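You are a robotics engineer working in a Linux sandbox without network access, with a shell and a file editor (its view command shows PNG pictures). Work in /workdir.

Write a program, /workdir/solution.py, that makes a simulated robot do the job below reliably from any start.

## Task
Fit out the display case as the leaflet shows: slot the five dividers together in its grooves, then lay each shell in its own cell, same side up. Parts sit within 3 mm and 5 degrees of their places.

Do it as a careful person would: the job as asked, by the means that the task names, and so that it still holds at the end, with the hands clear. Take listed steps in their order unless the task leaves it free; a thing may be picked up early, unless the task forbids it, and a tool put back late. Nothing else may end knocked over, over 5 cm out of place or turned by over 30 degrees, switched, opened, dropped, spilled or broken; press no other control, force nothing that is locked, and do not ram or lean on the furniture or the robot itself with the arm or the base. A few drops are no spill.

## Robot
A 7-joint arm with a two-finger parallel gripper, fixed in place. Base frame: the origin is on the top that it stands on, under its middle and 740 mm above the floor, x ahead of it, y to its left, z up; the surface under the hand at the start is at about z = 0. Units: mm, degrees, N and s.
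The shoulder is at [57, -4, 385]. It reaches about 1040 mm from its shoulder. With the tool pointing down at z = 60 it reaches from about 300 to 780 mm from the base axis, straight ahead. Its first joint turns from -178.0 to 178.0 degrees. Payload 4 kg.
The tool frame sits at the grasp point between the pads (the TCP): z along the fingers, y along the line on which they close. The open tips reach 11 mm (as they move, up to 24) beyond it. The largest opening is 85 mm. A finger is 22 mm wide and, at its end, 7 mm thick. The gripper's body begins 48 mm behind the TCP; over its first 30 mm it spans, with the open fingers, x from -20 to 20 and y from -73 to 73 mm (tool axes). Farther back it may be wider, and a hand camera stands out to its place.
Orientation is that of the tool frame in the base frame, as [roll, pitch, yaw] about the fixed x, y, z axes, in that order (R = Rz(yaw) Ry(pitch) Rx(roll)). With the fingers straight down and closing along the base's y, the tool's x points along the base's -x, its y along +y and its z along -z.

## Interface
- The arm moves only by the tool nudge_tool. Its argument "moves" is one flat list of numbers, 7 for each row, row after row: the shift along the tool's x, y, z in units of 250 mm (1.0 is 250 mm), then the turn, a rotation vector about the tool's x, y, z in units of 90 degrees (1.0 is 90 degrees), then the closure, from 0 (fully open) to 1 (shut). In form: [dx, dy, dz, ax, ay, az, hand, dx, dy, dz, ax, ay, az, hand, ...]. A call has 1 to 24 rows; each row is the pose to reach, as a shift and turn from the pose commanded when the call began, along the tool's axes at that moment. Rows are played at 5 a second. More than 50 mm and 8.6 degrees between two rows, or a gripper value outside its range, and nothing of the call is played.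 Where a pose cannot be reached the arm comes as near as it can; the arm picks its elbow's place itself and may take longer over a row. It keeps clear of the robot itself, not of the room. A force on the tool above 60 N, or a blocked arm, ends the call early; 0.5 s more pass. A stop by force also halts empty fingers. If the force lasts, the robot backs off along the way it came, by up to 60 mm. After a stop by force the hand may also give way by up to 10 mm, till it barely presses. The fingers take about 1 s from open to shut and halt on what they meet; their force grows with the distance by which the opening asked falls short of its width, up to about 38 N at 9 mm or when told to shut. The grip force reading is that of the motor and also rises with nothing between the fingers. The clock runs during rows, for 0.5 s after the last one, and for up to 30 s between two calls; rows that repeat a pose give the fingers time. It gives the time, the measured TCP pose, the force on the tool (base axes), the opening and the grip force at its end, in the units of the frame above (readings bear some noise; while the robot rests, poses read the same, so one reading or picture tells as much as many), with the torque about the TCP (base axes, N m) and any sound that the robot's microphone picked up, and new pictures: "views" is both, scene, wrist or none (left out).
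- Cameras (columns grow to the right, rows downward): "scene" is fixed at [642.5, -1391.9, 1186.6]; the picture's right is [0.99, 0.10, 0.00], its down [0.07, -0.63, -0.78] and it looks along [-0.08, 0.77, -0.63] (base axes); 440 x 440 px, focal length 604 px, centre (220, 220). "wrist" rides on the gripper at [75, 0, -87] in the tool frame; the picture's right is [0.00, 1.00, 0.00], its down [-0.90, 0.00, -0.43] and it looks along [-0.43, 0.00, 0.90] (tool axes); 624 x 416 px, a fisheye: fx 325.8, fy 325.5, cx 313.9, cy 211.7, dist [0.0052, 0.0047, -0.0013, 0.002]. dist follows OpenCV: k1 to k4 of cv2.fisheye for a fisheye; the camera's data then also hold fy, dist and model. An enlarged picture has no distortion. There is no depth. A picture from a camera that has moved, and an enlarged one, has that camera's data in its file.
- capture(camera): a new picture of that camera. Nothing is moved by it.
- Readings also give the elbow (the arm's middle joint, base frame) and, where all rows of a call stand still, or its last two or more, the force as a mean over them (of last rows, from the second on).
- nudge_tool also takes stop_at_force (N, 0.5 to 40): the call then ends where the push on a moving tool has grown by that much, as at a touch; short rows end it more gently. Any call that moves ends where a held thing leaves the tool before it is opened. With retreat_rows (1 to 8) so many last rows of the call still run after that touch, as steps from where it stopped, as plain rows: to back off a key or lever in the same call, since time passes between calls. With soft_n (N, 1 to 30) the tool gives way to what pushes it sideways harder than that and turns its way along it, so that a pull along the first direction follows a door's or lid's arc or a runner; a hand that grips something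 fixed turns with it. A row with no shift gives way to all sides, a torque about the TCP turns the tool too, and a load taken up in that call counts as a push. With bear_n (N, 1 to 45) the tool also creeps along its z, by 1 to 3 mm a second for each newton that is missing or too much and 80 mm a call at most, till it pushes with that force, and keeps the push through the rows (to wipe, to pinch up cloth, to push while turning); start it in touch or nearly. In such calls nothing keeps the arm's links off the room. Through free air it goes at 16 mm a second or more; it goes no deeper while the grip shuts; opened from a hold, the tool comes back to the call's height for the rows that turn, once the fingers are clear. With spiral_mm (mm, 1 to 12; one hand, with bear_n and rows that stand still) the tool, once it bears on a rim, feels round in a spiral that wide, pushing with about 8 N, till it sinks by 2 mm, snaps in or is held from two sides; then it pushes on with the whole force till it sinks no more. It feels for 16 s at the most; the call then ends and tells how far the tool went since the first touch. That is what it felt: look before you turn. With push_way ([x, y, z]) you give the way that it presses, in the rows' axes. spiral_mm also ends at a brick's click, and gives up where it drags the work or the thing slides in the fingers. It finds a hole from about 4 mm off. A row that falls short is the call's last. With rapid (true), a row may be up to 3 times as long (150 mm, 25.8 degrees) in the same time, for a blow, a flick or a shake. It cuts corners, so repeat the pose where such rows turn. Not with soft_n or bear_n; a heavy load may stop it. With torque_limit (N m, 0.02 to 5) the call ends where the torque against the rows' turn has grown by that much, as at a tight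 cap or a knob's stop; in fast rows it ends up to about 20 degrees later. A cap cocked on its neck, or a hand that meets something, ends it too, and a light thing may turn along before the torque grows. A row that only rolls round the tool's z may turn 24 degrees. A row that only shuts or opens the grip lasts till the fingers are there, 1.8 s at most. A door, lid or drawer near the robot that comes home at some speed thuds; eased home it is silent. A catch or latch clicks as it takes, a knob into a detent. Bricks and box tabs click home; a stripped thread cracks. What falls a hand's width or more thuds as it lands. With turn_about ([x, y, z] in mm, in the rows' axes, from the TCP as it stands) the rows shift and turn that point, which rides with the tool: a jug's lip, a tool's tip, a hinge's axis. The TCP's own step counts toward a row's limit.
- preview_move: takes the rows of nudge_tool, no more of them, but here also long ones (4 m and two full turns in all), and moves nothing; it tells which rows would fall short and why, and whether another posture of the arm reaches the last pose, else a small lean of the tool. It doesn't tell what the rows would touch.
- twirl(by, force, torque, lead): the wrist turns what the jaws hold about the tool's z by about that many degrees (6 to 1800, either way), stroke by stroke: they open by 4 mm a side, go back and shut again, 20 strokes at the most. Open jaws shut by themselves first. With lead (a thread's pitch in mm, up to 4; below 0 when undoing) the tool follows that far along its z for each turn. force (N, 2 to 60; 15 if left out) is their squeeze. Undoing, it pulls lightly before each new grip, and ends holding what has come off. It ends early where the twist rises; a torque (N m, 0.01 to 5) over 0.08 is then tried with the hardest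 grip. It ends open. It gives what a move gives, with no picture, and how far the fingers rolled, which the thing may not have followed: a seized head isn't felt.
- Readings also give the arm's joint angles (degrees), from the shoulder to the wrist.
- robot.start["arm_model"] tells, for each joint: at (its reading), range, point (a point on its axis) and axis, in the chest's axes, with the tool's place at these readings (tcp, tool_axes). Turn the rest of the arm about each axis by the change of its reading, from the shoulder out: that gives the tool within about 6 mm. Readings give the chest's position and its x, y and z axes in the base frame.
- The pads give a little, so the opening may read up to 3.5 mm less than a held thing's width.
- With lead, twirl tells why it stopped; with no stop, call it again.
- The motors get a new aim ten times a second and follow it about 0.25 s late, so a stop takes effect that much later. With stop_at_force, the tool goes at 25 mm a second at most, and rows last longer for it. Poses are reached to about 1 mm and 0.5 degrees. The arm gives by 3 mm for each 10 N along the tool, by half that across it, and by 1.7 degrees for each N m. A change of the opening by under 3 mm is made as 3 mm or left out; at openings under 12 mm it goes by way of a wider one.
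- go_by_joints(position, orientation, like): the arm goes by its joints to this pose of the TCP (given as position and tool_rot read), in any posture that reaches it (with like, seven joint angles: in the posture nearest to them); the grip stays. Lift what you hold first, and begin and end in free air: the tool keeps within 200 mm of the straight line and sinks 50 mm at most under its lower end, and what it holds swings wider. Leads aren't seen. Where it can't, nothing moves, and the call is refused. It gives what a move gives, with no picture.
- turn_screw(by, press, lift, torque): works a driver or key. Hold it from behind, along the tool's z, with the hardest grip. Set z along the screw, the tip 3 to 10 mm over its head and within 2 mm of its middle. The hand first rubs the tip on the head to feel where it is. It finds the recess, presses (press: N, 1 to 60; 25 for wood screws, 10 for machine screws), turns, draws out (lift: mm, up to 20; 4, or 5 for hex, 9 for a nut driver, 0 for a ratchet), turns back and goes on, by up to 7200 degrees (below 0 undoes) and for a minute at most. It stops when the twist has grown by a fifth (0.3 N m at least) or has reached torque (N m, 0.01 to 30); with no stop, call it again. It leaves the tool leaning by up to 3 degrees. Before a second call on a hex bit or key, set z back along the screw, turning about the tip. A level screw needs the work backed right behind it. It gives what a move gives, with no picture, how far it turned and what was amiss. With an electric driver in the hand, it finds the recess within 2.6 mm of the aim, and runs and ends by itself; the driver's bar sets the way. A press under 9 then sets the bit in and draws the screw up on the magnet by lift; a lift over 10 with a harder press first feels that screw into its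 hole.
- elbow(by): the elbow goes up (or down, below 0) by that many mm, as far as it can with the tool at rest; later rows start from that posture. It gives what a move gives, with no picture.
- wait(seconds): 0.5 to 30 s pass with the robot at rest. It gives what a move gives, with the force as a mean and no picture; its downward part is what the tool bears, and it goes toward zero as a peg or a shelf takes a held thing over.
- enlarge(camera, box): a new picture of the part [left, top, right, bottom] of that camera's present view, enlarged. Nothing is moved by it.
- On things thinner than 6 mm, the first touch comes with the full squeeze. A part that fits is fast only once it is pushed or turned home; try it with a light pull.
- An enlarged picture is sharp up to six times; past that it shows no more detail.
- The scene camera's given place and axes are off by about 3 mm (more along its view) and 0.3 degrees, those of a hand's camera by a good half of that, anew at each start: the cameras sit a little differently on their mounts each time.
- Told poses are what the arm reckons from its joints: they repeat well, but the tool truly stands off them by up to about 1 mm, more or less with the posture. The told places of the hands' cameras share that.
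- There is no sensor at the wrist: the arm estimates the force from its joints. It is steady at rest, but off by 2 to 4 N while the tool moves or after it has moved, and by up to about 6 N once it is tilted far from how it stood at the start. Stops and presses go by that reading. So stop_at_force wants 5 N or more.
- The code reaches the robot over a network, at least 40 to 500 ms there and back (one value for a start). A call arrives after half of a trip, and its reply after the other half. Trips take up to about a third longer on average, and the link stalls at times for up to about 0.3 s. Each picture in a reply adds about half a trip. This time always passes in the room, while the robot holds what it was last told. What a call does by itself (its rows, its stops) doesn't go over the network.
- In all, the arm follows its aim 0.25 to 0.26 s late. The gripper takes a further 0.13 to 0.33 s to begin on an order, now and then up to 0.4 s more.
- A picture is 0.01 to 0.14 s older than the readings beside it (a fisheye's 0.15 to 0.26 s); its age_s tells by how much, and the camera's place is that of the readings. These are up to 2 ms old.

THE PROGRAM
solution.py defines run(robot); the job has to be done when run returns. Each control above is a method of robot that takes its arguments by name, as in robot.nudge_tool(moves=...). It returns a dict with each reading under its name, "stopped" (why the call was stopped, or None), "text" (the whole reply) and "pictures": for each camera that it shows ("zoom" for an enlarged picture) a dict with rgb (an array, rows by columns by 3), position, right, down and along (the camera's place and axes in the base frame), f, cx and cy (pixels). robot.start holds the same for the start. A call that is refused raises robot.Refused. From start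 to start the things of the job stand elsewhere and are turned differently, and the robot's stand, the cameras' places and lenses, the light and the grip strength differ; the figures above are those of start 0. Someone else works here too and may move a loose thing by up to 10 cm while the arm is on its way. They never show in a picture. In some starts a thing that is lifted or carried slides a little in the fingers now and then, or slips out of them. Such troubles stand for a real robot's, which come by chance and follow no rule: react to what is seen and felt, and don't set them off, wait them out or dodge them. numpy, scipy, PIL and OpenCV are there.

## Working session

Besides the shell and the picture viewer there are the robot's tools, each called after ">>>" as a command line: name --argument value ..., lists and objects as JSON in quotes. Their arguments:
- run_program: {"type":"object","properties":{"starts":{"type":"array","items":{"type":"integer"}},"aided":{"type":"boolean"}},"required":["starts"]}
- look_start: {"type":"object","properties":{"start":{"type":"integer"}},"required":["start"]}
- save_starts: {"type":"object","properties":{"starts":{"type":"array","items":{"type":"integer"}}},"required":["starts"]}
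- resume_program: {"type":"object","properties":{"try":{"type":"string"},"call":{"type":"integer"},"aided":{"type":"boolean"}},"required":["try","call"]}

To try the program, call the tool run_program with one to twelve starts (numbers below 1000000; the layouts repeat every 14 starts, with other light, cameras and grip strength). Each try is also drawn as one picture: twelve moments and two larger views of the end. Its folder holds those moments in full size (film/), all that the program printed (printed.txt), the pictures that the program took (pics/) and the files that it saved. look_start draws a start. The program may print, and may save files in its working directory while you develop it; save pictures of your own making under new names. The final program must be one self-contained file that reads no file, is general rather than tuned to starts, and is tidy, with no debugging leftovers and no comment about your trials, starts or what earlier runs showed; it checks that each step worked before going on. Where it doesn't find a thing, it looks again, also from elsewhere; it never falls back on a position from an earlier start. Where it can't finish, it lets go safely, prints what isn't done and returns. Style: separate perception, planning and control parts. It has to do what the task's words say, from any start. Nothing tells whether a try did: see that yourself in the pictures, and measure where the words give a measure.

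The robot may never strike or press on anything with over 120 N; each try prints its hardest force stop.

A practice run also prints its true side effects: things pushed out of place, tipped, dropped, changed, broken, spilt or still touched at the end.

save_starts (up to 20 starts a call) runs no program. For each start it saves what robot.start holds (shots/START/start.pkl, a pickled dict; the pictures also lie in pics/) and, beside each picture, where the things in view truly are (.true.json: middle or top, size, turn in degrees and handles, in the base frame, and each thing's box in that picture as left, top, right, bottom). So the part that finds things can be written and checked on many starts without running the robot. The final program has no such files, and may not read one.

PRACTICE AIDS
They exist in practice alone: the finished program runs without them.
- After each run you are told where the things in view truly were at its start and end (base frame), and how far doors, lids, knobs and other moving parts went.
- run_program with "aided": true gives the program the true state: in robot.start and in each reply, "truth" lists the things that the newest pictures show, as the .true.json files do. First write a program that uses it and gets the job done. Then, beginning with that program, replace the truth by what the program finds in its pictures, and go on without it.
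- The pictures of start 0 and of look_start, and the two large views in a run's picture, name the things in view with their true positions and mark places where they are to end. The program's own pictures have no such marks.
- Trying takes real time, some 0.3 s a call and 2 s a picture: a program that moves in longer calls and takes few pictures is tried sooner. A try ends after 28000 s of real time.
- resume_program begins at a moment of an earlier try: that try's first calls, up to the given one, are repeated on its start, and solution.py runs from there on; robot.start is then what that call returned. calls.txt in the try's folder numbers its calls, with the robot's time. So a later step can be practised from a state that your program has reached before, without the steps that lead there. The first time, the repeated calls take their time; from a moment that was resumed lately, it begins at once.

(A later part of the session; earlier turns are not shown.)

```bash
cd /workdir; ls; ls src dev runs | head -100; wc -l src/*.py; cat src/10_head.py src/20_view.py
```

```text
dev
pics
runs
shots
solution.py
src
start0
dev:
base.py
build.py
col.py
drift.py
grips.py
harness.py
leaf.npy
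leaf.py
mktable.py
out14.pkl
out7.pkl
outl.py
outl2.py
prog.py
rl.py
shl.py
t_coarse.py
t_peri.py
t_peri2.py
t_peri3.py
t_rack.py
t_shell.py
table.txt
util.py
v1.py
v2.py
v3.py
v4.py
v5.py
x1.py
x2.py
x3.py
y1.py

runs:
002_start6
003_start6
004_start6
005_start7
006_start7
007_start7
008_start0
008_start12
008_start13
008_start6
009_start3
010_start7
012_start101
012_start104
012_start111
013_start101
013_start102
014_start105
014_start106
014_start110
015_start200
015_start203
016_start200
017_start200
018_start200
018_start203

src:
10_head.py
12_shells.py
20_view.py
22_coarse.py
24_edges.py
26_divider.py
28_shell.py
40_plan.py
50_arm.py
60_bench.py
70_dividers.py
80_shells.py
90_run.py
  121 src/10_head.py
  104 src/12_shells.py
   75 src/20_view.py
   79 src/22_coarse.py
  146 src/24_edges.py
   37 src/26_divider.py
   70 src/28_shell.py
  161 src/40_plan.py
  138 src/50_arm.py
   92 src/60_bench.py
  185 src/70_dividers.py
  108 src/80_shells.py
   20 src/90_run.py
 1336 total
"""Fits out the shell display case: two long dividers, three short ones, then twelve shells.

Units are mm, degrees and N. A hand's "heading" is the compass direction of its -x axis (the
hand camera rides on the opposite side); "lean" tips the wrist toward the heading.
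"""
import copy
from dataclasses import dataclass
from functools import cached_property
from itertools import islice

import cv2
import numpy as np
from scipy.ndimage import gaussian_filter1d
from scipy.spatial.transform import Rotation

# ---------------------------------------------------------------------------------------------
# The parts and the leaflet's plan
# ---------------------------------------------------------------------------------------------

FLOOR = 8.0  # inside the case, the rack and the tray

# Case frame: origin in the middle of the inside, u along the long walls, v away from the knob.
CASE_INSIDE = (119.9, 89.3)
CASE_OUTSIDE = (131.4, 100.9)
CASE_RIM = 25.7
FRONT_PANEL = (135.5, -112.4, 39.2)
CELL_PITCH = 61.0

DIVIDER_THICKNESS = 5.0
DIVIDER_HEIGHT = 22.0
LONG, SHORT = 247.0, 186.0
DIVIDER_TOP = FLOOR + DIVIDER_HEIGHT

# The rack and the tray are shallow boards with a rim; the rack holds each divider in two clips.
RACK_SIZE = (267.0, 216.0)
RACK_SLOTS = ((-80.0, SHORT), (-40.0, LONG), (0.0, SHORT), (40.0, LONG), (80.0, SHORT))
TRAY_SIZE = (207.0, 268.0)
RIM_WIDTH, RIM_TOP = 4.0, 12.0

# The hand, in tool axes.
CAMERA_OFFSET = np.array([75.0, 0.0, -87.0])
CAMERA_PITCH = 25.5
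FULL_OPENING = 85.2
PAD_WIDTH = 22.0
FINGER_THICKNESS = 8.0


# ---------------------------------------------------------------------------------------------
# Geometry
# ---------------------------------------------------------------------------------------------

UP = np.array([0.0, 0.0, 1.0])


def wrap(angle, period=360.0):
    return (angle + period / 2) % period - period / 2


def turn(axis, angle):
    return Rotation.from_euler(axis, angle, degrees=True).as_matrix()


def direction(angle):
    return np.array([np.cos(np.radians(angle)), np.sin(np.radians(angle)), 0.0])


def bearing(vector):
    return float(np.degrees(np.arctan2(vector[1], vector[0])))


def tip_depth(opening):
    """How far the fingertips reach beyond the TCP at this opening."""
    return np.sqrt(57.13 ** 2 - (opening / 2 - 4.93) ** 2) - 32.04


class Pose:
    """A rigid frame: `at` is its origin and the columns of `axes` are its axes."""

    def __init__(self, at, axes=np.eye(3)):
        self.at = np.array(at, float)
        self.axes = np.array(axes, float)

    @staticmethod
    def flat(x, y, yaw, z=0.0):
        return Pose([x, y, z], turn("z", yaw))

    @staticmethod
    def hand(at, heading, lean=0.0):
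        return Pose(at, turn("z", heading) @ turn("y", lean) @ np.diag([-1.0, 1.0, -1.0]))

    @property
    def yaw(self):
        return bearing(self.axes[:, 0])

    @property
    def heading(self):
        return bearing(self.axes[:, 1]) - 90.0

    def __mul__(self, other):
        return Pose(self.world(other.at), self.axes @ other.axes)

    def inverse(self):
        return Pose(-self.at @ self.axes, self.axes.T)

    def world(self, points):
        return np.asarray(points, float) @ self.axes.T + self.at

    def local(self, points):
        return (np.asarray(points, float) - self.at) @ self.axes

    def shifted(self, shift):
        return Pose(self.at + shift, self.axes)

    def raised(self, height):
        return self.shifted(height * UP)

    def swung(self, angle, pivot):
        """This frame turned about the vertical through `pivot`."""
        spin = turn("z", angle)
        return Pose(spin @ (self.at - pivot) + pivot, spin @ self.axes)


# ---------------------------------------------------------------------------------------------
# Perception: pictures
# ---------------------------------------------------------------------------------------------

class View:
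    """A picture with its camera. `hand` and `opening` tell where the fingers hide things."""

    def __init__(self, picture, hand=None, opening=FULL_OPENING):
        self.rgb = np.asarray(picture["rgb"], np.float32)
        self.focal = np.array([picture["f"], picture.get("fy", picture["f"])], float)
        self.centre = np.array([picture["cx"], picture["cy"]], float)
        self.fisheye = np.array(picture["dist"], float) if picture.get("model") == "fisheye" else None
        axes = np.array([picture[name] for name in ("right", "down", "along")], float).T
        self.told = Pose(picture["position"], Rotation.from_matrix(axes).as_matrix())
        self.camera = self.told
        self.hand = hand
        self.opening = opening

    def remounted(self, mount):
        """The same picture, with its camera shifted and tilted by the six numbers of `mount`."""
        view = copy.copy(self)
        view.camera = self.told * Pose(mount[:3], Rotation.from_rotvec(mount[3:], degrees=True).as_matrix())
        return view

    def pixels(self, points):
        local = self.camera.local(points)
        if self.fisheye is None:
            plane = local[..., :2] / np.maximum(local[..., 2:], 1e-3)
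        else:
            radius = np.linalg.norm(local[..., :2], axis=-1, keepdims=True) + 1e-9
            angle = np.arctan2(radius, local[..., 2:])
            plane = local[..., :2] / radius * angle * np.polyval([*self.fisheye[::-1], 1.0], angle ** 2)
        return plane * self.focal + self.centre

    def sample(self, points):
        """Colours seen toward a two-dimensional array of points."""
        pixels = np.clip(self.pixels(points), -9.0, 9999.0).astype(np.float32)
        return cv2.remap(self.rgb, pixels[..., 0], pixels[..., 1], cv2.INTER_CUBIC,
                         borderMode=cv2.BORDER_REPLICATE).clip(0.0, 255.0)

    def sees(self, points, held=False):
        """Which points lie inside the picture and are not hidden by the hand."""
        pixels = self.pixels(points)
        inside = np.all((pixels > 2) & (pixels < np.array(self.rgb.shape[1::-1]) - 3), axis=-1)
        if self.hand is None:
            return inside
        rays = self.hand.local(points) - CAMERA_OFFSET
        tip, half = tip_depth(self.opening), self.opening / 2
        for x in (12.0, 0.0, -12.0):
            crossing = CAMERA_OFFSET + rays * ((x - CAMERA_OFFSET[0]) / np.minimum(rays[..., :1], -1e-3))
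            side, depth = np.abs(crossing[..., 1]), crossing[..., 2]
            outer = half + np.where(depth > tip - 32.0, 18.0, 75.0)
            inside &= ~(((depth < tip + 4.0) & (side > half - 2.5) & (side < outer)) | (depth < -38.0))
        if held:
            inside &= np.abs(rays[..., 1]) > 0.07 * np.linalg.norm(rays, axis=-1)
        return inside

    def footprint(self, points):
        """Size of one pixel at these points."""
        return np.linalg.norm(np.asarray(points) - self.camera.at, axis=-1) / self.focal[0]

    def plan(self, frame, half_size, pitch):
        """The picture redrawn on the plane of `frame`, rows along its v: points, colours, validity."""
        steps = [np.arange(-round(half / pitch), round(half / pitch) + 1) * pitch for half in half_size]
        u, v = np.meshgrid(*steps)
        points = frame.world(np.dstack([u, v, np.zeros_like(u)]))
        return points, self.sample(points), self.sees(points)


def tones(rgb):
    """Redness, blueness and brightness on a log scale, where a change of light is an offset."""
    logs = np.log(np.asarray(rgb, np.float32) + 8.0)
    return np.stack([logs[..., 0] - logs[..., 1], logs[..., 2] - logs[..., 1], logs.mean(-1)], -1)
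```

```bash
cd /workdir; cat src/22_coarse.py src/24_edges.py
```

```text
# ---------------------------------------------------------------------------------------------
# Perception: finding the case, the rack and the tray
# ---------------------------------------------------------------------------------------------

# Tones against those of the table's felt.
DARK_WOOD, LIGHT_WOOD = (0.55, -0.25, 0.15), (0.40, -0.30, 0.70)
LINING, RACK_BASE, TRAY_BASE = (0.20, 0.03, 0.65), (0.35, -0.05, -0.40), (0.17, 0.13, 0.22)
TONE_WEIGHTS = np.array([1.0, 0.7, 0.3], np.float32)


@dataclass(frozen=True)
class Fixture:
    """How a thing looks from above: rectangles (u, v, size along u, size along v, tones)."""
    name: str
    height: float
    period: float
    patches: tuple

    def painted(self, pitch):
        half = [round((max(abs(p[i]) + p[i + 2] / 2 for p in self.patches) + 10.0) / pitch) for i in (0, 1)]
        u, v = np.meshgrid(*[np.arange(-n, n + 1) * pitch for n in half])
        picture = np.zeros(u.shape + (3,), np.float32)
        for mid_u, mid_v, size_u, size_v, tone in self.patches:
            cover = (np.clip((size_u / 2 - np.abs(u - mid_u)) / pitch + 0.5, 0, 1)
                     * np.clip((size_v / 2 - np.abs(v - mid_v)) / pitch + 0.5, 0, 1))[..., None]
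            picture += (cover * (tone - picture)).astype(np.float32)
        return picture


CASE = Fixture("case", 20.0, 360.0, (
    (0, 0, 2 * CASE_OUTSIDE[0], 2 * CASE_OUTSIDE[1], DARK_WOOD),
    (0, FRONT_PANEL[1] + 6, 2 * FRONT_PANEL[0], 12, DARK_WOOD),
    (0, 0, 2 * CASE_INSIDE[0], 2 * CASE_INSIDE[1], LINING)))
RACK = Fixture("rack", 15.0, 180.0, (
    (0, 0, *RACK_SIZE, LIGHT_WOOD),
    (0, 0, RACK_SIZE[0] - 10, RACK_SIZE[1] - 10, RACK_BASE),
    *((0, offset, length, 8, LIGHT_WOOD) for offset, length in RACK_SLOTS)))
TRAY = Fixture("tray", 10.0, 180.0, (
    (0, 0, *TRAY_SIZE, LIGHT_WOOD),
    (0, 0, TRAY_SIZE[0] - 10, TRAY_SIZE[1] - 10, TRAY_BASE)))


def felt_tones(picture, valid):
    """Tones of the felt: the greener half of what is seen."""
    seen = picture[valid]
    return np.median(seen[seen[:, 0] <= np.median(seen[:, 0])], axis=0)


def match_fixture(view, fixture, centre, span, yaws, pitch):
    """Best match of the fixture within `span` of `centre`: its correlation and its frame."""
    model = cv2.GaussianBlur(fixture.painted(pitch), (0, 0), 1.0) * TONE_WEIGHTS
    half_model = np.array(model.shape[1::-1]) // 2
    radius = span + np.hypot(*half_model) * pitch
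    points, colours, valid = view.plan(Pose([*centre[:2], fixture.height]), (radius, radius), pitch)
    if valid.sum() < 100:
        return 0.0, Pose.flat(*centre[:2], 0.0)
    picture = tones(colours)
    picture = np.clip(picture - felt_tones(picture, valid), -1.0, 1.0) * valid[..., None]
    picture = cv2.GaussianBlur(picture.astype(np.float32), (0, 0), 1.0) * TONE_WEIGHTS
    middle, size = picture.shape[0] // 2, 2 * (half_model + int(span / pitch)) + 1
    best = (-1.0, None)
    for yaw in yaws:
        spin = turn("z", yaw)[:2, :2]
        warp = np.column_stack([spin, middle - spin @ (size // 2)])
        turned = cv2.warpAffine(picture, warp, tuple(map(int, size)), flags=cv2.INTER_LINEAR | cv2.WARP_INVERSE_MAP)
        _, score, _, place = cv2.minMaxLoc(cv2.matchTemplate(turned, model, cv2.TM_CCOEFF_NORMED))
        if score > best[0]:
            at = centre[:2] + spin @ (place + half_model - size // 2) * pitch
            best = (score, Pose.flat(*at, yaw))
    return best


def find_fixture(view, fixture, centre, span):
    """Searches coarsely over all turns, then finely about the best one and its reverse."""
    _, rough = match_fixture(view, fixture, np.asarray(centre), span, np.arange(0.0, 180.0, 4.0), 6.0)
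    yaws = [rough.yaw + flip + d for flip in np.arange(0.0, fixture.period, 180.0) for d in np.arange(-4.0, 4.1)]
    return match_fixture(view, fixture, rough.at, 20.0, yaws, 2.0)


# ---------------------------------------------------------------------------------------------
# Perception: fitting edges
# ---------------------------------------------------------------------------------------------

LEAVING_DARK_WOOD = (-1.0, 1.0, 0.0)
LEAVING_LIGHT_WOOD = (-1.0, -0.3, 1.0)
DARKENING = (-0.5, -0.5, 0.0)
ANY_CHANGE = (0.0, 0.0, 0.0)
MOUNT_SPREAD = np.array([1.7, 1.7, 2.5, 0.2, 0.2, 0.2])


def edge(start, end, normal, contrast, spacing=6.0):
    """Rows of samples along a level edge: point, normal, colour weights and half a sample's length."""
    start, end = np.array(start, float), np.array(end, float)
    length = np.linalg.norm(end - start)
    count = max(1, round(length / spacing))
    points = start + (np.arange(count)[:, None] + 0.5) / count * (end - start)
    return np.hstack([points, np.tile([*normal, 0.0, *contrast, 0.4 * length / count], (count, 1))])


class Trace:
    """Where a view shows the edge samples of a thing expected at `frame`."""

    def __init__(self, view, frame, samples, reach, held=False):
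        points, normals = frame.world(samples[:, :3]), samples[:, 3:6] @ frame.axes.T
        margin = min(reach, 3.0) * normals
        seen = view.sees(points + margin, held) & view.sees(points - margin, held)
        self.view, self.sought = view, samples[seen]
        self.samples, self.rays, self.pixel = np.zeros((0, 10)), np.zeros((0, 3)), np.zeros(0)
        if seen.any():
            self._search(frame, points[seen], normals[seen], reach)

    def _search(self, frame, points, normals, reach):
        pixel = self.view.footprint(points)
        step = max(np.median(pixel) / 2, 0.1)
        count = int(reach / step) + 1
        across = np.arange(-count - 6, count + 7) * step
        along = np.cross(frame.axes[:, 2], normals) * self.sought[:, 9:]
        lines = points[:, None] + across[:, None] * normals[:, None]
        colours = np.mean([self.view.sample(lines + t * along[:, None]) for t in np.linspace(-1, 1, 7)], axis=0)
        change = gaussian_filter1d(colours, 2.0, axis=1, order=1)[:, 6:-6]
        slope = np.where(self.sought[:, None, 6:9].any(axis=-1),
                         np.einsum("nkc,nc->nk", change, self.sought[:, 6:9]), np.linalg.norm(change, axis=-1))
        rows, best = np.arange(len(points)), slope[:, 1:-1].argmax(1) + 1
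        before, peak, after = (slope[rows, best + d] for d in (-1, 0, 1))
        clear = (peak > 0.6) & (peak >= before) & (peak >= after)
        offset = (best - count + 0.5 * (after - before) / np.maximum(2 * peak - before - after, 1e-6)) * step
        found = points + offset[:, None] * normals
        self.samples, self.pixel = self.sought[clear], np.maximum(pixel[clear], 0.25)
        self.rays = self.view.camera.local(found[clear])

    def misfit(self, frame, camera=None):
        """Distance of each traced point from its edge, in pixels, were the thing at `frame`."""
        camera = frame.inverse() * (camera or self.view.camera)
        rays = self.rays @ camera.axes.T
        hits = camera.at + rays * ((self.samples[:, 2] - camera.at[2]) / rays[:, 2])[:, None]
        return np.sum((hits - self.samples[:, :3]) * self.samples[:, 3:6], axis=1) / self.pixel

    def support(self, frame, pixels=1.5):
        """Share of the visible samples that agree with `frame`."""
        return np.sum(np.abs(self.misfit(frame)) < pixels) / max(len(self.sought), 1)


def solve(misfit, spread, start=None):
    """Robust least squares for parameters that scatter about zero by `spread`."""
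    spread = np.asarray(spread, float)
    values = np.zeros(len(spread)) if start is None else np.array(start, float)
    for _ in range(10):
        errors = misfit(values)
        if len(errors) == 0:
            break
        slopes = np.column_stack([(misfit(values + 1e-3 * unit) - errors) / 1e-3 for unit in np.eye(len(values))])
        weights = 1.0 / (1.0 + (errors / max(1.0, 3.0 * np.median(np.abs(errors)))) ** 2) ** 2
        normal = slopes.T @ (slopes * weights[:, None]) + np.diag(spread ** -2)
        values -= np.linalg.solve(normal, slopes.T @ (weights * errors) + values / spread ** 2)
    return values


def case_edges(eye):
    """Outlines of the case's walls as a camera at `eye` (case frame) sees them."""
    (in_u, in_v), (out_u, out_v) = CASE_INSIDE, CASE_OUTSIDE
    rows = []
    for side in (-1, 1):
        z = CASE_RIM if side * eye[0] < out_u else 0.0
        rows.append(edge((side * out_u, -95, z), (side * out_u, 95, z), (side, 0), LEAVING_DARK_WOOD))
        z = FLOOR if side * eye[0] < in_u else CASE_RIM
        rows.append(edge((side * in_u, -80, z), (side * in_u, 80, z), (-side, 0), LEAVING_DARK_WOOD))
        z = FLOOR if side * eye[1] < in_v else CASE_RIM
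        rows.append(edge((-110, side * in_v, z), (110, side * in_v, z), (0, -side), LEAVING_DARK_WOOD))
    z = CASE_RIM if eye[1] < out_v else 0.0
    rows.append(edge((-125, out_v, z), (125, out_v, z), (0, 1), LEAVING_DARK_WOOD))
    _, front, top = FRONT_PANEL
    z = top if eye[1] > front else 0.0
    rows.append(edge((-125, front, z), (125, front, z), (0, -1), LEAVING_DARK_WOOD))
    return np.vstack(rows)


def rack_edges(eye):
    """Outlines of the rack's rim as a camera at `eye` (rack frame) sees them."""
    rows = []
    for out, across in (([1, 0], [0, 1]), ([-1, 0], [0, 1]), ([0, 1], [1, 0]), ([0, -1], [1, 0])):
        out, half = np.array(out), np.multiply(across, RACK_SIZE) / 2 - np.multiply(across, 10.0)
        outer = out * RACK_SIZE / 2
        inner = outer - RIM_WIDTH * out
        z = RIM_TOP if (eye[:2] - outer) @ out < 0 else 0.0
        rows.append(edge((*(outer - half), z), (*(outer + half), z), out, LEAVING_LIGHT_WOOD))
        z = FLOOR if (eye[:2] - inner) @ out < 0 else RIM_TOP
        rows.append(edge((*(inner - half), z), (*(inner + half), z), -out, LEAVING_LIGHT_WOOD))
    return np.vstack(rows)


def fit_edges(view, frame, edges, doubt, held=False):
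    """Refines the frame of the case or the rack, which may be off by `doubt`; gives it and its support."""
    samples, values = edges(frame.local(view.camera.at)), np.zeros(3)
    for reach in [r for r in (12.0, 6.0, 3.0) if r <= 3.0 * doubt] + [1.5, 1.5]:
        trace = Trace(view, frame * Pose.flat(*values), samples, reach, held)
        values = solve(lambda v: trace.misfit(frame * Pose.flat(*v)), [doubt, doubt, doubt / 2], values)
    frame = frame * Pose.flat(*values)
    return frame, trace.support(frame) * min(1.0, len(trace.sought) / 60)


def fit_mount(views, case):
    """How the hand camera sits on its mount, from views of the case under different headings.

    Gives the mount, the case's frame and the support in the view that agrees least.
    """
    def cameras(values):
        slips = values[9:].reshape(-1, 3)
        return [view.remounted(values[3:9]).camera.shifted(slip) for view, slip in zip(views, slips)]

    def misfits(values):
        frame = case * Pose.flat(*values[:3])
        return [trace.misfit(frame, camera) for trace, camera in zip(traces, cameras(values))]

    spread = np.concatenate([[5.0, 5.0, 2.0], MOUNT_SPREAD, np.full(3 * len(views), 0.3)])
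    values = np.zeros(len(spread))
    for reach in (9.0, 4.0, 2.0):
        frame = case * Pose.flat(*values[:3])
        traces = [Trace(view.remounted(values[3:9]), frame, case_edges(frame.local(view.camera.at)), reach)
                  for view in views]
        values = solve(lambda v: np.concatenate(misfits(v)), spread, values)
    support = min(np.sum(np.abs(errors) < 1.5) / max(len(trace.sought), 1)
                  for trace, errors in zip(traces, misfits(values)))
    print('mount', values.round(2).tolist(), round(support, 2))  #D
    return values[3:9], case * Pose.flat(*values[:3]), support
```

```bash
cd /workdir; cat src/12_shells.py src/26_divider.py src/28_shell.py
```

```text
# ---------------------------------------------------------------------------------------------
# The shells as the leaflet shows them
# ---------------------------------------------------------------------------------------------

@dataclass(frozen=True)
class Shell:
    """A shell's frame lies level at half its height; in its cell, that frame is square with the case.

    `tones` are against those of the felt. `grip` is the direction in which the jaws hold it steadily.
    `period` is the turn after which it looks the same. `radii` is its outline in tenths of a mm.
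    """
    name: str
    column: int
    row: int
    height: float
    tones: tuple
    grip: float
    period: float
    radii: str

    @property
    def cell(self):
        return Pose([CELL_PITCH * (self.column - 1.5), CELL_PITCH * (1 - self.row), self.level])

    @property
    def level(self):
        return FLOOR + self.height / 2

    @cached_property
    def outline(self):
        """Evenly spaced points of the outline and their outward normals."""
        radii = np.array(self.radii.split(), float) / 10.0
        angles = np.linspace(0.0, 2 * np.pi, len(radii), endpoint=False)
        corners = radii * np.exp(1j * angles)
        run = np.cumsum(np.abs(corners - np.roll(corners, 1)))
        points = np.interp(np.linspace(0.0, run[-1], 180, endpoint=False), run, corners, period=run[-1])
        normals = -1j * (np.roll(points, -1) - np.roll(points, 1))
        return [np.column_stack([c.real, c.imag, np.zeros(len(c))]) for c in (points, normals / np.abs(normals))]


SHELLS = (
    Shell("red scallop", 0, 0, 16.0, (0.85, -0.06, 0.45), 54.0, 360.0, """
        175 179 173 163 156 157 162 168 169 164 156 147 143 143 147 154 159 162 160 155 149 146 148
        156 165 172 171 163 156 156 162 168 167 160 150 145 144 145 145 144 141 136 132 129 128 128
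        129 130 132 133 134 135 137 139 141 145 148 152 155 157 159 158 157 154 152 150 147 144 141
        138 136 134 133 133 135 137 138 139 140 140 140 141 145 152 160 165 164 160 159 165"""),
    Shell("white cockle", 1, 0, 22.0, (0.15, 0.08, 1.1), 145.0, 360.0, """
        142 150 152 145 142 146 152 149 141 140 146 150 146 138 137 144 149 145 138 137 144 150 146
        139 139 146 149 144 138 140 146 143 137 135 137 139 137 132 129 131 133 133 130 128 128 130
        131 132 132 132 133 135 138 140 142 143 145 147 148 149 149 149 149 148 147 146 144 142 141
        139 139 138 136 134 133 133 135 136 134 133 133 137 140 140 137 137 142 147 146 141"""),
    Shell("blue mussel", 2, 0, 17.0, (-0.07, 0.47, 0.25), 152.0, 360.0, """
        122 127 133 139 146 153 160 167 174 181 186 191 194 197 199 200 200 199 196 192 187 182 176
        168 161 152 142 139 133 126 120 114 110 106 103 100 98 96 95 93 93 92 92 92 93 94 96 98 101
        103 106 111 117 124 132 141 152 163 176 189 197 192 181 168 157 146 137 129 123 117 112 109
        105 102 99 98 97 96 95 95 95 96 98 99 101 103 106 109 113 117"""),
    Shell("yellow clam", 3, 0, 17.0, (0.19, -0.46, 0.87), 58.0, 360.0, """
        168 162 161 154 152 149 142 141 139 135 132 132 131 129 127 128 130 129 128 131 134 135 136
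        141 144 146 151 156 157 164 165 169 170 172 171 170 168 165 161 157 154 149 146 144 140 138
        136 134 132 131 130 129 129 129 129 129 129 129 129 129 129 129 129 129 129 129 129 129 129
        130 131 132 133 135 137 138 142 144 147 152 154 159 163 166 170 171 173 173 173 169"""),
    Shell("orange whelk", 0, 1, 20.0, (0.6, -0.56, 0.43), 125.0, 360.0, """
        133 140 149 157 166 174 182 189 196 201 204 204 201 194 183 168 152 146 147 144 138 138 137
        136 134 130 128 126 125 122 121 119 116 114 112 110 108 107 106 104 103 103 101 99 98 96 93
        92 92 99 106 113 118 123 126 131 149 158 177 194 184 161 140 131 120 104 100 97 95 92 90 87
        84 82 79 76 74 72 70 70 73 79 82 86 92 98 105 111 118 125"""),
    Shell("violet snail", 1, 1, 22.0, (0.36, 0.48, 0.66), 91.0, 360.0, """
        155 156 155 155 154 152 150 148 145 141 137 131 127 121 115 110 103 96 93 92 91 91 91 92 94
        96 98 101 103 106 110 114 118 121 125 129 131 134 136 138 140 138 139 139 139 138 137 133
        130 125 120 118 120 121 120 121 123 125 126 120 115 111 106 105 104 103 101 99 96 96 100 105
        109 112 116 120 124 126 130 134 136 139 143 144 146 149 151 152 154 154"""),
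    Shell("cream turret", 2, 1, 17.0, (0.28, -0.17, 0.8), 137.0, 360.0, """
        78 80 83 87 115 136 153 168 182 194 203 209 211 208 199 184 176 172 170 165 162 158 152 145
        136 132 125 119 111 104 96 89 80 72 67 66 66 67 67 68 68 69 70 71 72 72 73 74 74 75 78 88 98
        105 111 117 141 154 184 208 202 195 164 134 124 109 91 88 84 80 76 72 68 63 59 56 54 54 55
        57 58 60 61 63 65 67 68 70 73 76"""),
    Shell("black periwinkle", 3, 1, 20.0, (0.14, 0.13, -0.05), 95.0, 360.0, """
        134 133 133 133 134 131 130 128 126 124 121 117 112 109 105 101 98 95 90 85 81 78 77 76 78
        81 84 85 87 90 93 97 101 106 110 117 121 126 129 132 134 138 140 141 142 143 141 142 141 137
        132 127 122 119 115 114 109 109 109 109 111 112 113 116 118 118 117 118 119 123 128 129 130
        130 130 130 130 130 130 130 129 128 128 128 130 133 135 135 135 135"""),
    Shell("green urchin", 0, 2, 20.0, (-0.1, -0.3, 0.52), 132.0, 72.0, """
        151 150 149 147 146 146 145 145 145 146 146 147 148 148 149 149 148 148 147 146 144 143 142
        142 141 142 142 143 143 144 145 146 147 147 147 146 146 145 144 143 143 142 142 143 143 144
        145 147 148 149 150 150 150 150 149 149 148 147 147 146 146 147 147 148 150 151 152 153 153
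        154 154 153 152 152 151 150 149 148 148 148 149 149 150 151 152 153 153 153 153 152"""),
    Shell("tiger cowrie", 1, 2, 20.0, (0.45, -0.34, 0.5), 150.0, 360.0, """
        135 139 142 147 150 154 158 162 166 170 173 175 177 178 180 180 179 178 176 173 169 166 162
        158 153 148 145 141 138 134 131 128 126 123 121 120 118 117 116 116 116 116 117 117 118 121
        123 125 128 131 135 138 143 148 154 159 164 170 174 176 178 177 174 171 167 162 156 152 147
        142 138 135 131 128 126 124 123 121 121 120 119 119 120 121 122 123 125 127 130 132"""),
    Shell("pink conch", 2, 2, 22.0, (0.31, 0.1, 1.0), 137.0, 360.0, """
        143 146 150 156 162 167 173 180 185 190 193 193 191 183 169 156 140 129 120 114 114 117 118
        117 115 113 110 109 109 110 111 113 113 114 115 117 117 119 121 124 126 129 132 136 141 146
        151 158 164 171 179 186 194 199 202 200 198 196 194 194 191 188 192 192 191 185 181 176 173
        167 161 156 152 147 143 140 138 135 133 131 130 129 129 130 130 131 132 134 137 140"""),
    Shell("teal turban", 3, 2, 22.0, (-0.44, 0.07, 0.38), 108.0, 360.0, """
        157 160 162 165 165 166 166 164 163 160 158 153 148 143 136 130 119 114 112 110 110 110 110
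        111 113 115 118 121 123 126 129 131 133 135 135 134 135 133 133 136 133 131 129 125 122 117
        113 108 109 114 116 118 118 118 124 129 132 139 146 145 134 125 116 112 106 96 94 94 93 92
        91 90 88 87 84 81 82 87 92 98 105 110 116 123 128 134 140 144 150 153"""),
)

# ---------------------------------------------------------------------------------------------
# Perception: dividers (frame: origin in the middle of the top face, x along it)
# ---------------------------------------------------------------------------------------------

def divider_sides(length, eye):
    """Outlines of a standing divider as a camera at `eye` (its own frame) sees them."""
    rows, half = [], length / 2 - 2.0
    for sign in (-1, 1):
        side = sign * DIVIDER_THICKNESS / 2
        z = 0.0 if sign * (eye[1] - side) < 0 else -DIVIDER_HEIGHT
        rows.append(edge((-half, side, z), (half, side, z), (0, sign), LEAVING_LIGHT_WOOD, 4.0))
    return np.vstack(rows)


def divider_end(length, sign):
    return edge((sign * length / 2, -1.5, 0), (sign * length / 2, 1.5, 0), (sign, 0), DARKENING, 1.0)


def fit_divider(view, divider, length, doubt):
    """Refines a divider's frame sideways and in yaw; gives the frame and its support."""
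    values = np.zeros(2)
    for reach in [r for r in (12.0, 4.0) if r <= 3.0 * doubt] + [1.5, 1.0]:
        frame = divider * Pose.flat(0, *values)
        trace = Trace(view, frame, divider_sides(length, frame.local(view.camera.at)), reach)
        values = solve(lambda v: trace.misfit(divider * Pose.flat(0, *v)), [doubt, doubt / 2], values)
    divider = divider * Pose.flat(0, *values)
    return divider, trace.support(divider) * min(1.0, len(trace.sought) / 20)


def end_offset(view, divider, length, sign, reach):
    """How far along itself the divider lies from its frame, by one end; None if that is not seen."""
    trace = Trace(view, divider, divider_end(length, sign), reach)
    if len(trace.samples) < 2:
        return None
    return sign * float(np.median(trace.misfit(divider) * trace.pixel))



# ---------------------------------------------------------------------------------------------
# Perception: shells
# ---------------------------------------------------------------------------------------------

SHELL_RADIUS = 25.0
FAINT_EDGE = 0.08
FAINT_DETAIL = 0.08
SHELL_TONE_SPREAD = np.array([0.16, 0.18, 0.45], np.float32)


def likeness(picture, tone):
    return np.exp(-0.5 * np.sum(((picture - tone) / SHELL_TONE_SPREAD) ** 2, axis=-1))


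def shell_cues(colours, shell, felt, pitch):
    """Per pixel: the direction of its edge, as a doubled angle, and its likeness to the shell."""
    smooth = cv2.GaussianBlur(np.sqrt(colours + 4.0), (0, 0), 0.8)
    along_v, along_u = np.gradient(smooth, axis=(0, 1))
    uu, vv, uv = (along_u ** 2).sum(-1), (along_v ** 2).sum(-1), (along_u * along_v).sum(-1)
    edges = np.dstack([uu - vv, 2 * uv]) / (uu + vv + FAINT_EDGE)[..., None]
    detail = np.abs(smooth - cv2.GaussianBlur(smooth, (0, 0), 1.8 / pitch)).mean(-1)
    plain = np.clip(1.5 - cv2.GaussianBlur(detail, (0, 0), 1.5 / pitch) / FAINT_DETAIL, 0.0, 1.0)
    picture = tones(colours) - felt
    return edges, likeness(picture, shell.tones) * (1.0 - plain * likeness(picture, TRAY_BASE) ** 0.25)


def shell_patterns(shell, yaw, pitch):
    """Weights that average the cues over the outline and over the inside of a shell at this turn."""
    half = round(SHELL_RADIUS / pitch)
    points, normals = ((part @ turn("z", yaw).T)[:, :2] for part in shell.outline)
    edges = np.zeros((2 * half + 1, 2 * half + 1, 2), np.float32)
    columns, rows = np.round(points / pitch + half).astype(int).T
    np.add.at(edges, (rows, columns), np.column_stack([normals ** 2 @ [1, -1], 2 * normals.prod(axis=1)]))
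    core = np.round((points - 1.5 * normals) / pitch + half).astype(np.int32)
    inside = cv2.fillPoly(np.zeros(edges.shape[:2], np.float32), [core], 1.0)
    return edges / len(points), inside / inside.sum()


def match_shell(view, shell, felt, centre, span, yaws, pitch):
    """Best match of the shell within `span` of `centre`: its score (1 at best) and its frame."""
    points, colours, valid = view.plan(Pose([*centre[:2], shell.level]), [span + SHELL_RADIUS] * 2, pitch)
    edges, colour = shell_cues(colours, shell, felt, pitch)
    cues = (edges * valid[..., None]).astype(np.float32), (colour * valid).astype(np.float32)
    half, best = round(SHELL_RADIUS / pitch), (0.0, Pose([*centre[:2], shell.level]))
    for yaw in yaws:
        outline, inside = (cv2.matchTemplate(cue, pattern, cv2.TM_CCORR)
                           for cue, pattern in zip(cues, shell_patterns(shell, yaw, pitch)))
        _, score, _, (column, row) = cv2.minMaxLoc((0.2 + 0.8 * outline) * inside)
        if score > best[0]:
            best = (score, Pose(points[row + half, column + half], turn("z", yaw)))
    return best


def find_shell(view, shell, felt, centre, span):
    return match_shell(view, shell, felt, centre, span, np.arange(0.0, shell.period, 9.0), 1.0)


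def fit_shell(view, shell, felt, centre):
    """The shell's frame from an enlarged picture, and the share of its outline that agrees with it."""
    _, frame = match_shell(view, shell, felt, centre, 9.0, np.arange(0.0, shell.period, 3.0), 0.4)
    points, normals = shell.outline
    samples = np.hstack([points, normals, np.tile([*ANY_CHANGE, 0.3], (len(points), 1))])
    values = np.zeros(3)
    for reach in (1.2, 0.8, 0.8):
        trace = Trace(view, frame * Pose.flat(*values), samples, reach)
        values = solve(lambda v: trace.misfit(frame * Pose.flat(*v)), [1.0, 1.0, 15.0], values)
    frame = frame * Pose.flat(*values)
    return frame, trace.support(frame, 2.0)
```

```bash
cd /workdir; cat src/40_plan.py src/50_arm.py
```

```text
# ---------------------------------------------------------------------------------------------
# Planning: views and dividers
# ---------------------------------------------------------------------------------------------

FIRST_JOINT_AXIS = np.array([60.0, 0.0, 0.0])
EASY_RADIUS = 500.0


@dataclass(frozen=True)
class Divider:
    """A divider's slot in the rack and its seat in the case."""
    name: str
    length: float
    slot: float
    seat: Pose

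    @property
    def hover(self):
        """Height above the seat at which it just clears the walls, and the long dividers if it is short."""
        return (CASE_RIM if self.length == LONG else DIVIDER_TOP) - FLOOR + 3.0


DIVIDERS = (
    Divider("back long divider", LONG, 40.0, Pose.flat(0.0, CELL_PITCH / 2, 0.0, DIVIDER_TOP)),
    Divider("front long divider", LONG, -40.0, Pose.flat(0.0, -CELL_PITCH / 2, 0.0, DIVIDER_TOP)),
    Divider("left short divider", SHORT, 80.0, Pose.flat(-CELL_PITCH, 0.0, 90.0, DIVIDER_TOP)),
    Divider("middle short divider", SHORT, 0.0, Pose.flat(0.0, 0.0, 90.0, DIVIDER_TOP)),
    Divider("right short divider", SHORT, -80.0, Pose.flat(CELL_PITCH, 0.0, 90.0, DIVIDER_TOP)))

# A strip of the rack's floor that is free once the first divider is out; a divider stands there for a new grip.
REGRIP_PLACE = Pose([0.0, 55.0, DIVIDER_TOP])

# Grips as (place along the divider, lean). With a fitting grip the camera sees the divider's end.
FITTING_GRIPS = {LONG: ((-35.0, 15.0), (-35.0, 20.0), (-25.0, 25.0)), SHORT: ((-5.0, 12.0), (-5.0, 20.0))}
FETCHING_GRIPS = ((0.0, 20.0), (0.0, 30.0), (30.0, 25.0), (52.0, 20.0), (60.0, 25.0), (70.0, 30.0), (78.0, 30.0),
                  (78.0, 35.0))


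def camera_over(point, height, heading, lean=CAMERA_PITCH):
    hand = Pose.hand([0.0, 0.0, 0.0], heading, lean)
    return hand.shifted(np.array([point[0], point[1], height]) - hand.world(CAMERA_OFFSET))


def fingertips_at(point, heading, lean, opening):
    """The hand with the lowest corners of its fingertips at the height of `point`, about that point."""
    middle = point + PAD_WIDTH / 2 * abs(np.sin(np.radians(lean))) * UP
    return Pose.hand(middle, heading, lean) * Pose([0.0, 0.0, -tip_depth(opening)])


def viewpoints(point, height, case):
    """Hand poses with the camera straight above `point` and the hand away from the leaflet, easy ones first."""
    poses = [camera_over(point, height, case.yaw + heading, 10.0) for heading in (-90, -50, -130, -10, -170)]
    return sorted(poses, key=lambda pose: abs(np.hypot(*(pose.at - FIRST_JOINT_AXIS)[:2]) - EASY_RADIUS))


def divider_grip(frame, place, lean):
    """Away from the middle the fingers stay above the rack's clips."""
    depth = 16.0 if abs(place) < 40.0 else 13.0
    return fingertips_at(frame.world([place, 0.0, -depth]), frame.yaw, lean, DIVIDER_THICKNESS)


def centred_in_jaws(hold):
    """A divider's frame in the hand once the jaws have pressed it into their middle plane."""
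    along = hold.axes[:, 0] * [1, 0, 1]
    along /= np.linalg.norm(along)
    return Pose(hold.at * [1, 0, 1], np.column_stack([along, [0, 1, 0], np.cross(along, [0, 1, 0])]))


def misalignment(frame, seat, length):
    """A divider's error along its seat, across it, and by its turn at the ends."""
    error = seat.inverse() * frame
    return np.abs([error.at[0], error.at[1], np.radians(error.yaw) * length / 2])


# ---------------------------------------------------------------------------------------------
# Planning: shells
# ---------------------------------------------------------------------------------------------

FINGERTIP_HEIGHT = FLOOR + 2.5
SHELL_LEANS = (0.0, 10.0, -10.0, 18.0, -18.0, 26.0, -26.0)


@dataclass(frozen=True)
class ShellGrip:
    """The hand's pose in the shell's frame, the shell's width between the jaws, and the opening to come with."""
    hand: Pose
    width: float
    opening: float


def segment(start, end):
    return np.linspace(start, end, int(np.linalg.norm(np.subtract(end, start))) + 2)


def border(low, high, z):
    corners = [(low[0], low[1], z), (high[0], low[1], z), (high[0], high[1], z), (low[0], high[1], z)]
    return np.vstack([segment(corners[i - 1], corners[i]) for i in range(4)])


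def case_obstacles(case):
    """Points along the upper edges of the walls and the dividers."""
    inside, half = np.array(CASE_INSIDE), DIVIDER_THICKNESS / 2
    parts = [border(-inside, inside, CASE_RIM), border(-np.array(CASE_OUTSIDE), CASE_OUTSIDE, CASE_RIM)]
    parts += [divider.seat.world(border((-divider.length / 2, -half), (divider.length / 2, half), 0.0))
              for divider in DIVIDERS]
    width, front, top = FRONT_PANEL
    parts.append(border((-width, front), (width, -CASE_OUTSIDE[1]), top))
    return case.world(np.vstack(parts))


def finger_clearance(hand, opening, obstacles):
    """Least gap between the open fingers and the obstacle points that they reach below."""
    points = hand.local(obstacles)
    points = points[points[:, 2] < tip_depth(opening) + 1.0]
    beside = np.abs(points[:, 0]) - PAD_WIDTH / 2
    across = np.abs(np.abs(points[:, 1]) - (opening + FINGER_THICKNESS) / 2) - FINGER_THICKNESS / 2
    return np.min(np.maximum(beside, across), initial=20.0)


def shell_grip(shell, angle, heading, lean, gap):
    """A grip that closes along `angle` in the shell's frame; `heading` is square to that."""
    points = shell.outline[0]
    closing, along = direction(angle), direction(angle + 90.0)
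    extent = points @ closing
    middle = closing * (extent.max() + extent.min()) / 2 + along * np.mean(points @ along)
    width = np.ptp(extent)
    hand = fingertips_at(middle + (FINGERTIP_HEIGHT - shell.level) * UP, heading, lean, width)
    return ShellGrip(hand, width, width + 2 * gap)


def last_joint(hand):
    """Roughly the angle of the wrist's last joint."""
    return wrap(180.0 - bearing(hand.at - FIRST_JOINT_AXIS) + hand.heading)


def clear_of_leaflet(hand, case, back):
    """The leaflet leans away behind the line v = `back` of the case's frame."""
    _, v, z = case.local(hand.world(CAMERA_OFFSET))
    return v < back + 0.25 * z - 25.0


def shell_grips(shell, frame, goal, case, obstacles):
    """Grips whose fingers fit both where the shell lies and in its cell, the steadiest first."""
    back = max(CASE_OUTSIDE[1], case.local(frame.at)[1] + 40.0)
    for twist in sorted(np.arange(-84.0, 91.0, 6.0), key=abs):
        for lean_size in sorted({abs(lean) for lean in SHELL_LEANS}):
            grips = []
            for side, lean in {(side, sign * lean_size) for side in (-90.0, 90.0) for sign in (-1, 1)}:
                for gap in (8.0, 5.0, 3.5, 2.5, 1.5):
                    grip = shell_grip(shell, shell.grip + twist, shell.grip + twist + side, lean, gap)
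                    if finger_clearance(frame * grip.hand, grip.opening, obstacles) > 0.6 * gap:
                        break
                else:
                    continue
                hands = frame * grip.hand, goal * grip.hand
                if (finger_clearance(hands[1], grip.width + 2.0, obstacles) > 0.5
                        and all(clear_of_leaflet(hand, case, back) for hand in hands)):
                    grips.append((max(abs(last_joint(hand)) for hand in hands), grip))
            yield from (grip for _, grip in sorted(grips, key=lambda pair: pair[0]))

# ---------------------------------------------------------------------------------------------
# Control: the arm
# ---------------------------------------------------------------------------------------------

ROWS_PER_CALL = 24
ROW_TURN = 8.0


class Failure(Exception):
    """A step did not work out."""


def between(start, goal, swing, stride):
    """Poses from `start` to `goal`, a row apart; the hand turns about the vertical by `swing`."""
    rest = Rotation.from_matrix(turn("z", -swing) @ goal.axes @ start.axes.T).as_rotvec(degrees=True)
    shift = goal.at - start.at
    count = max(1, int(np.ceil(max(np.linalg.norm(shift) / stride, np.hypot(swing, np.linalg.norm(rest)) / ROW_TURN))))
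    return [Pose(start.at + t * shift,
                 turn("z", t * swing) @ Rotation.from_rotvec(t * rest, degrees=True).as_matrix() @ start.axes)
            for t in np.arange(1, count + 1) / count]


class Arm:
    """Moves the hand through poses and takes pictures. `aim` is the commanded pose, `pose` the measured."""

    def __init__(self, robot):
        self.robot = robot
        self.mount = np.zeros(6)
        self._read(robot.start)
        self.aim = self.pose
        self.closure = float(np.clip(1.0 - self.opening / FULL_OPENING, 0.0, 1.0))

    def _read(self, reply):
        self.pose = Pose(reply["position"], turn("xyz", reply["tool_rot"]))
        self.opening = reply["gripper_width"]
        self.force = np.array(reply["wrist_force"], float)
        self.joints = np.array(reply["joint angles"], float)
        self.elbow_height = reply["elbow"][2]

    def _rows(self, poses):
        rows = []
        for pose in poses:
            step = self.aim.inverse() * pose
            rows += [*step.at / 250.0, *Rotation.from_matrix(step.axes).as_rotvec(degrees=True) / 90.0, self.closure]
        return [float(number) for number in rows]

    def follow(self, poses, **options):
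        """Plays the poses as rows; False if a touch or the arm's reach ended them early."""
        for first in range(0, len(poses), ROWS_PER_CALL):
            part = poses[first:first + ROWS_PER_CALL]
            reply = self.robot.nudge_tool(moves=self._rows(part), views="none", **options)
            self._read(reply)
            if reply["stopped"] or "out of reach" in reply["text"]:
                print('  STOP', (reply['stopped'] or 'REACH')[:110], self.pose.at, part[-1].at.round(1), self.joints)  #D
                self.aim = self.pose
                return False
            self.aim = part[-1]
        return True

    def line(self, goal, stride=45.0, **options):
        return self.follow(between(self.aim, goal, wrap(goal.heading - self.aim.heading), stride), **options)

    def route(self, goals, stride=45.0):
        """Poses through the goals. Wide turns are made upright, the way that keeps the last joint in range."""
        poses, last = [], self.aim
        wrist = self.joints[6] + self.joints[4] * np.cos(np.radians(self.joints[5]))
        for goal in goals:
            wrist -= wrap(bearing(goal.at - FIRST_JOINT_AXIS) - bearing(last.at - FIRST_JOINT_AXIS))
            swing = wrap(goal.heading - last.heading)
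            if abs(wrist + swing) > 180.0 and abs(swing) > 20.0:
                swing -= 360.0 * np.sign(wrist + swing)
            if abs(swing) > 100.0:
                first, second = (Pose.hand(last.at + t * (goal.at - last.at), last.heading + t * swing) for t in (0.2, 0.8))
                poses += between(last, first, 0.2 * swing, stride) + between(first, second, 0.6 * swing, stride)
                poses += between(second, goal, 0.2 * swing, stride)
            else:
                poses += between(last, goal, swing, stride)
            last, wrist = goal, wrist + swing
        return poses

    def can_reach(self, goals):
        poses = self.route(goals)
        every = int(np.ceil(len(poses) / ROWS_PER_CALL))
        try:
            reply = self.robot.preview_move(moves=self._rows(poses[::-1][::every][::-1]))
        except self.robot.Refused:
            return False
        return "every row is in reach" in reply["text"]

    def travel(self, goals, stride=45.0):
        """Goes through free air by way of the goals and comes to rest."""
        if not self.follow(self.route(goals, stride) + goals[-1:]):
            raise Failure("the arm stopped on its way")
        if np.linalg.norm(self.pose.at - self.aim.at) > 2.0:
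            print('  resync', (self.pose.at - self.aim.at).round(1))  #D
            self.aim = self.pose

    def travel_to_first(self, goals):
        """Goes to the first of the goals that is in reach."""
        for goal in goals:
            if self.can_reach([goal]):
                return self.travel([goal])
        raise Failure("no place to look from is in reach")

    def rise_to(self, height):
        if self.aim.at[2] < height - 1.0:
            self.line(self.aim.raised(height - self.aim.at[2]), 25.0)

    def feel_to(self, goal, force=8.0):
        """Goes straight to the goal, slowly; False if it met something first."""
        return self.line(goal, 8.0, stop_at_force=force)

    def raise_elbow(self):
        try:
            self._read(self.robot.elbow(by=150.0))
        except self.robot.Refused:
            pass

    def open_to(self, opening):
        self.closure = float(np.clip(1.0 - opening / FULL_OPENING, 0.0, 1.0))
        self.follow([self.aim] * 3)

    def look(self):
        reply = self.robot.capture(camera="wrist")
        return View(reply["pictures"]["wrist"], self.pose, self.opening).remounted(self.mount)

    def look_closer(self, view, point, radius):
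        """An enlarged picture of what lies within `radius` of `point` in the present view."""
        middle, half = view.pixels(point), radius / view.footprint(point)
        size = np.array(view.rgb.shape[1::-1])
        box = np.concatenate([np.clip(middle - half, 0, size - 20), np.clip(middle + half, 20, size)])
        reply = self.robot.enlarge(camera="wrist", box=[int(side) for side in box])
        return View(reply["pictures"]["zoom"], self.pose, self.opening).remounted(self.mount)

    def look_from_room(self):
        return View(self.robot.capture(camera="scene")["pictures"]["scene"])
```

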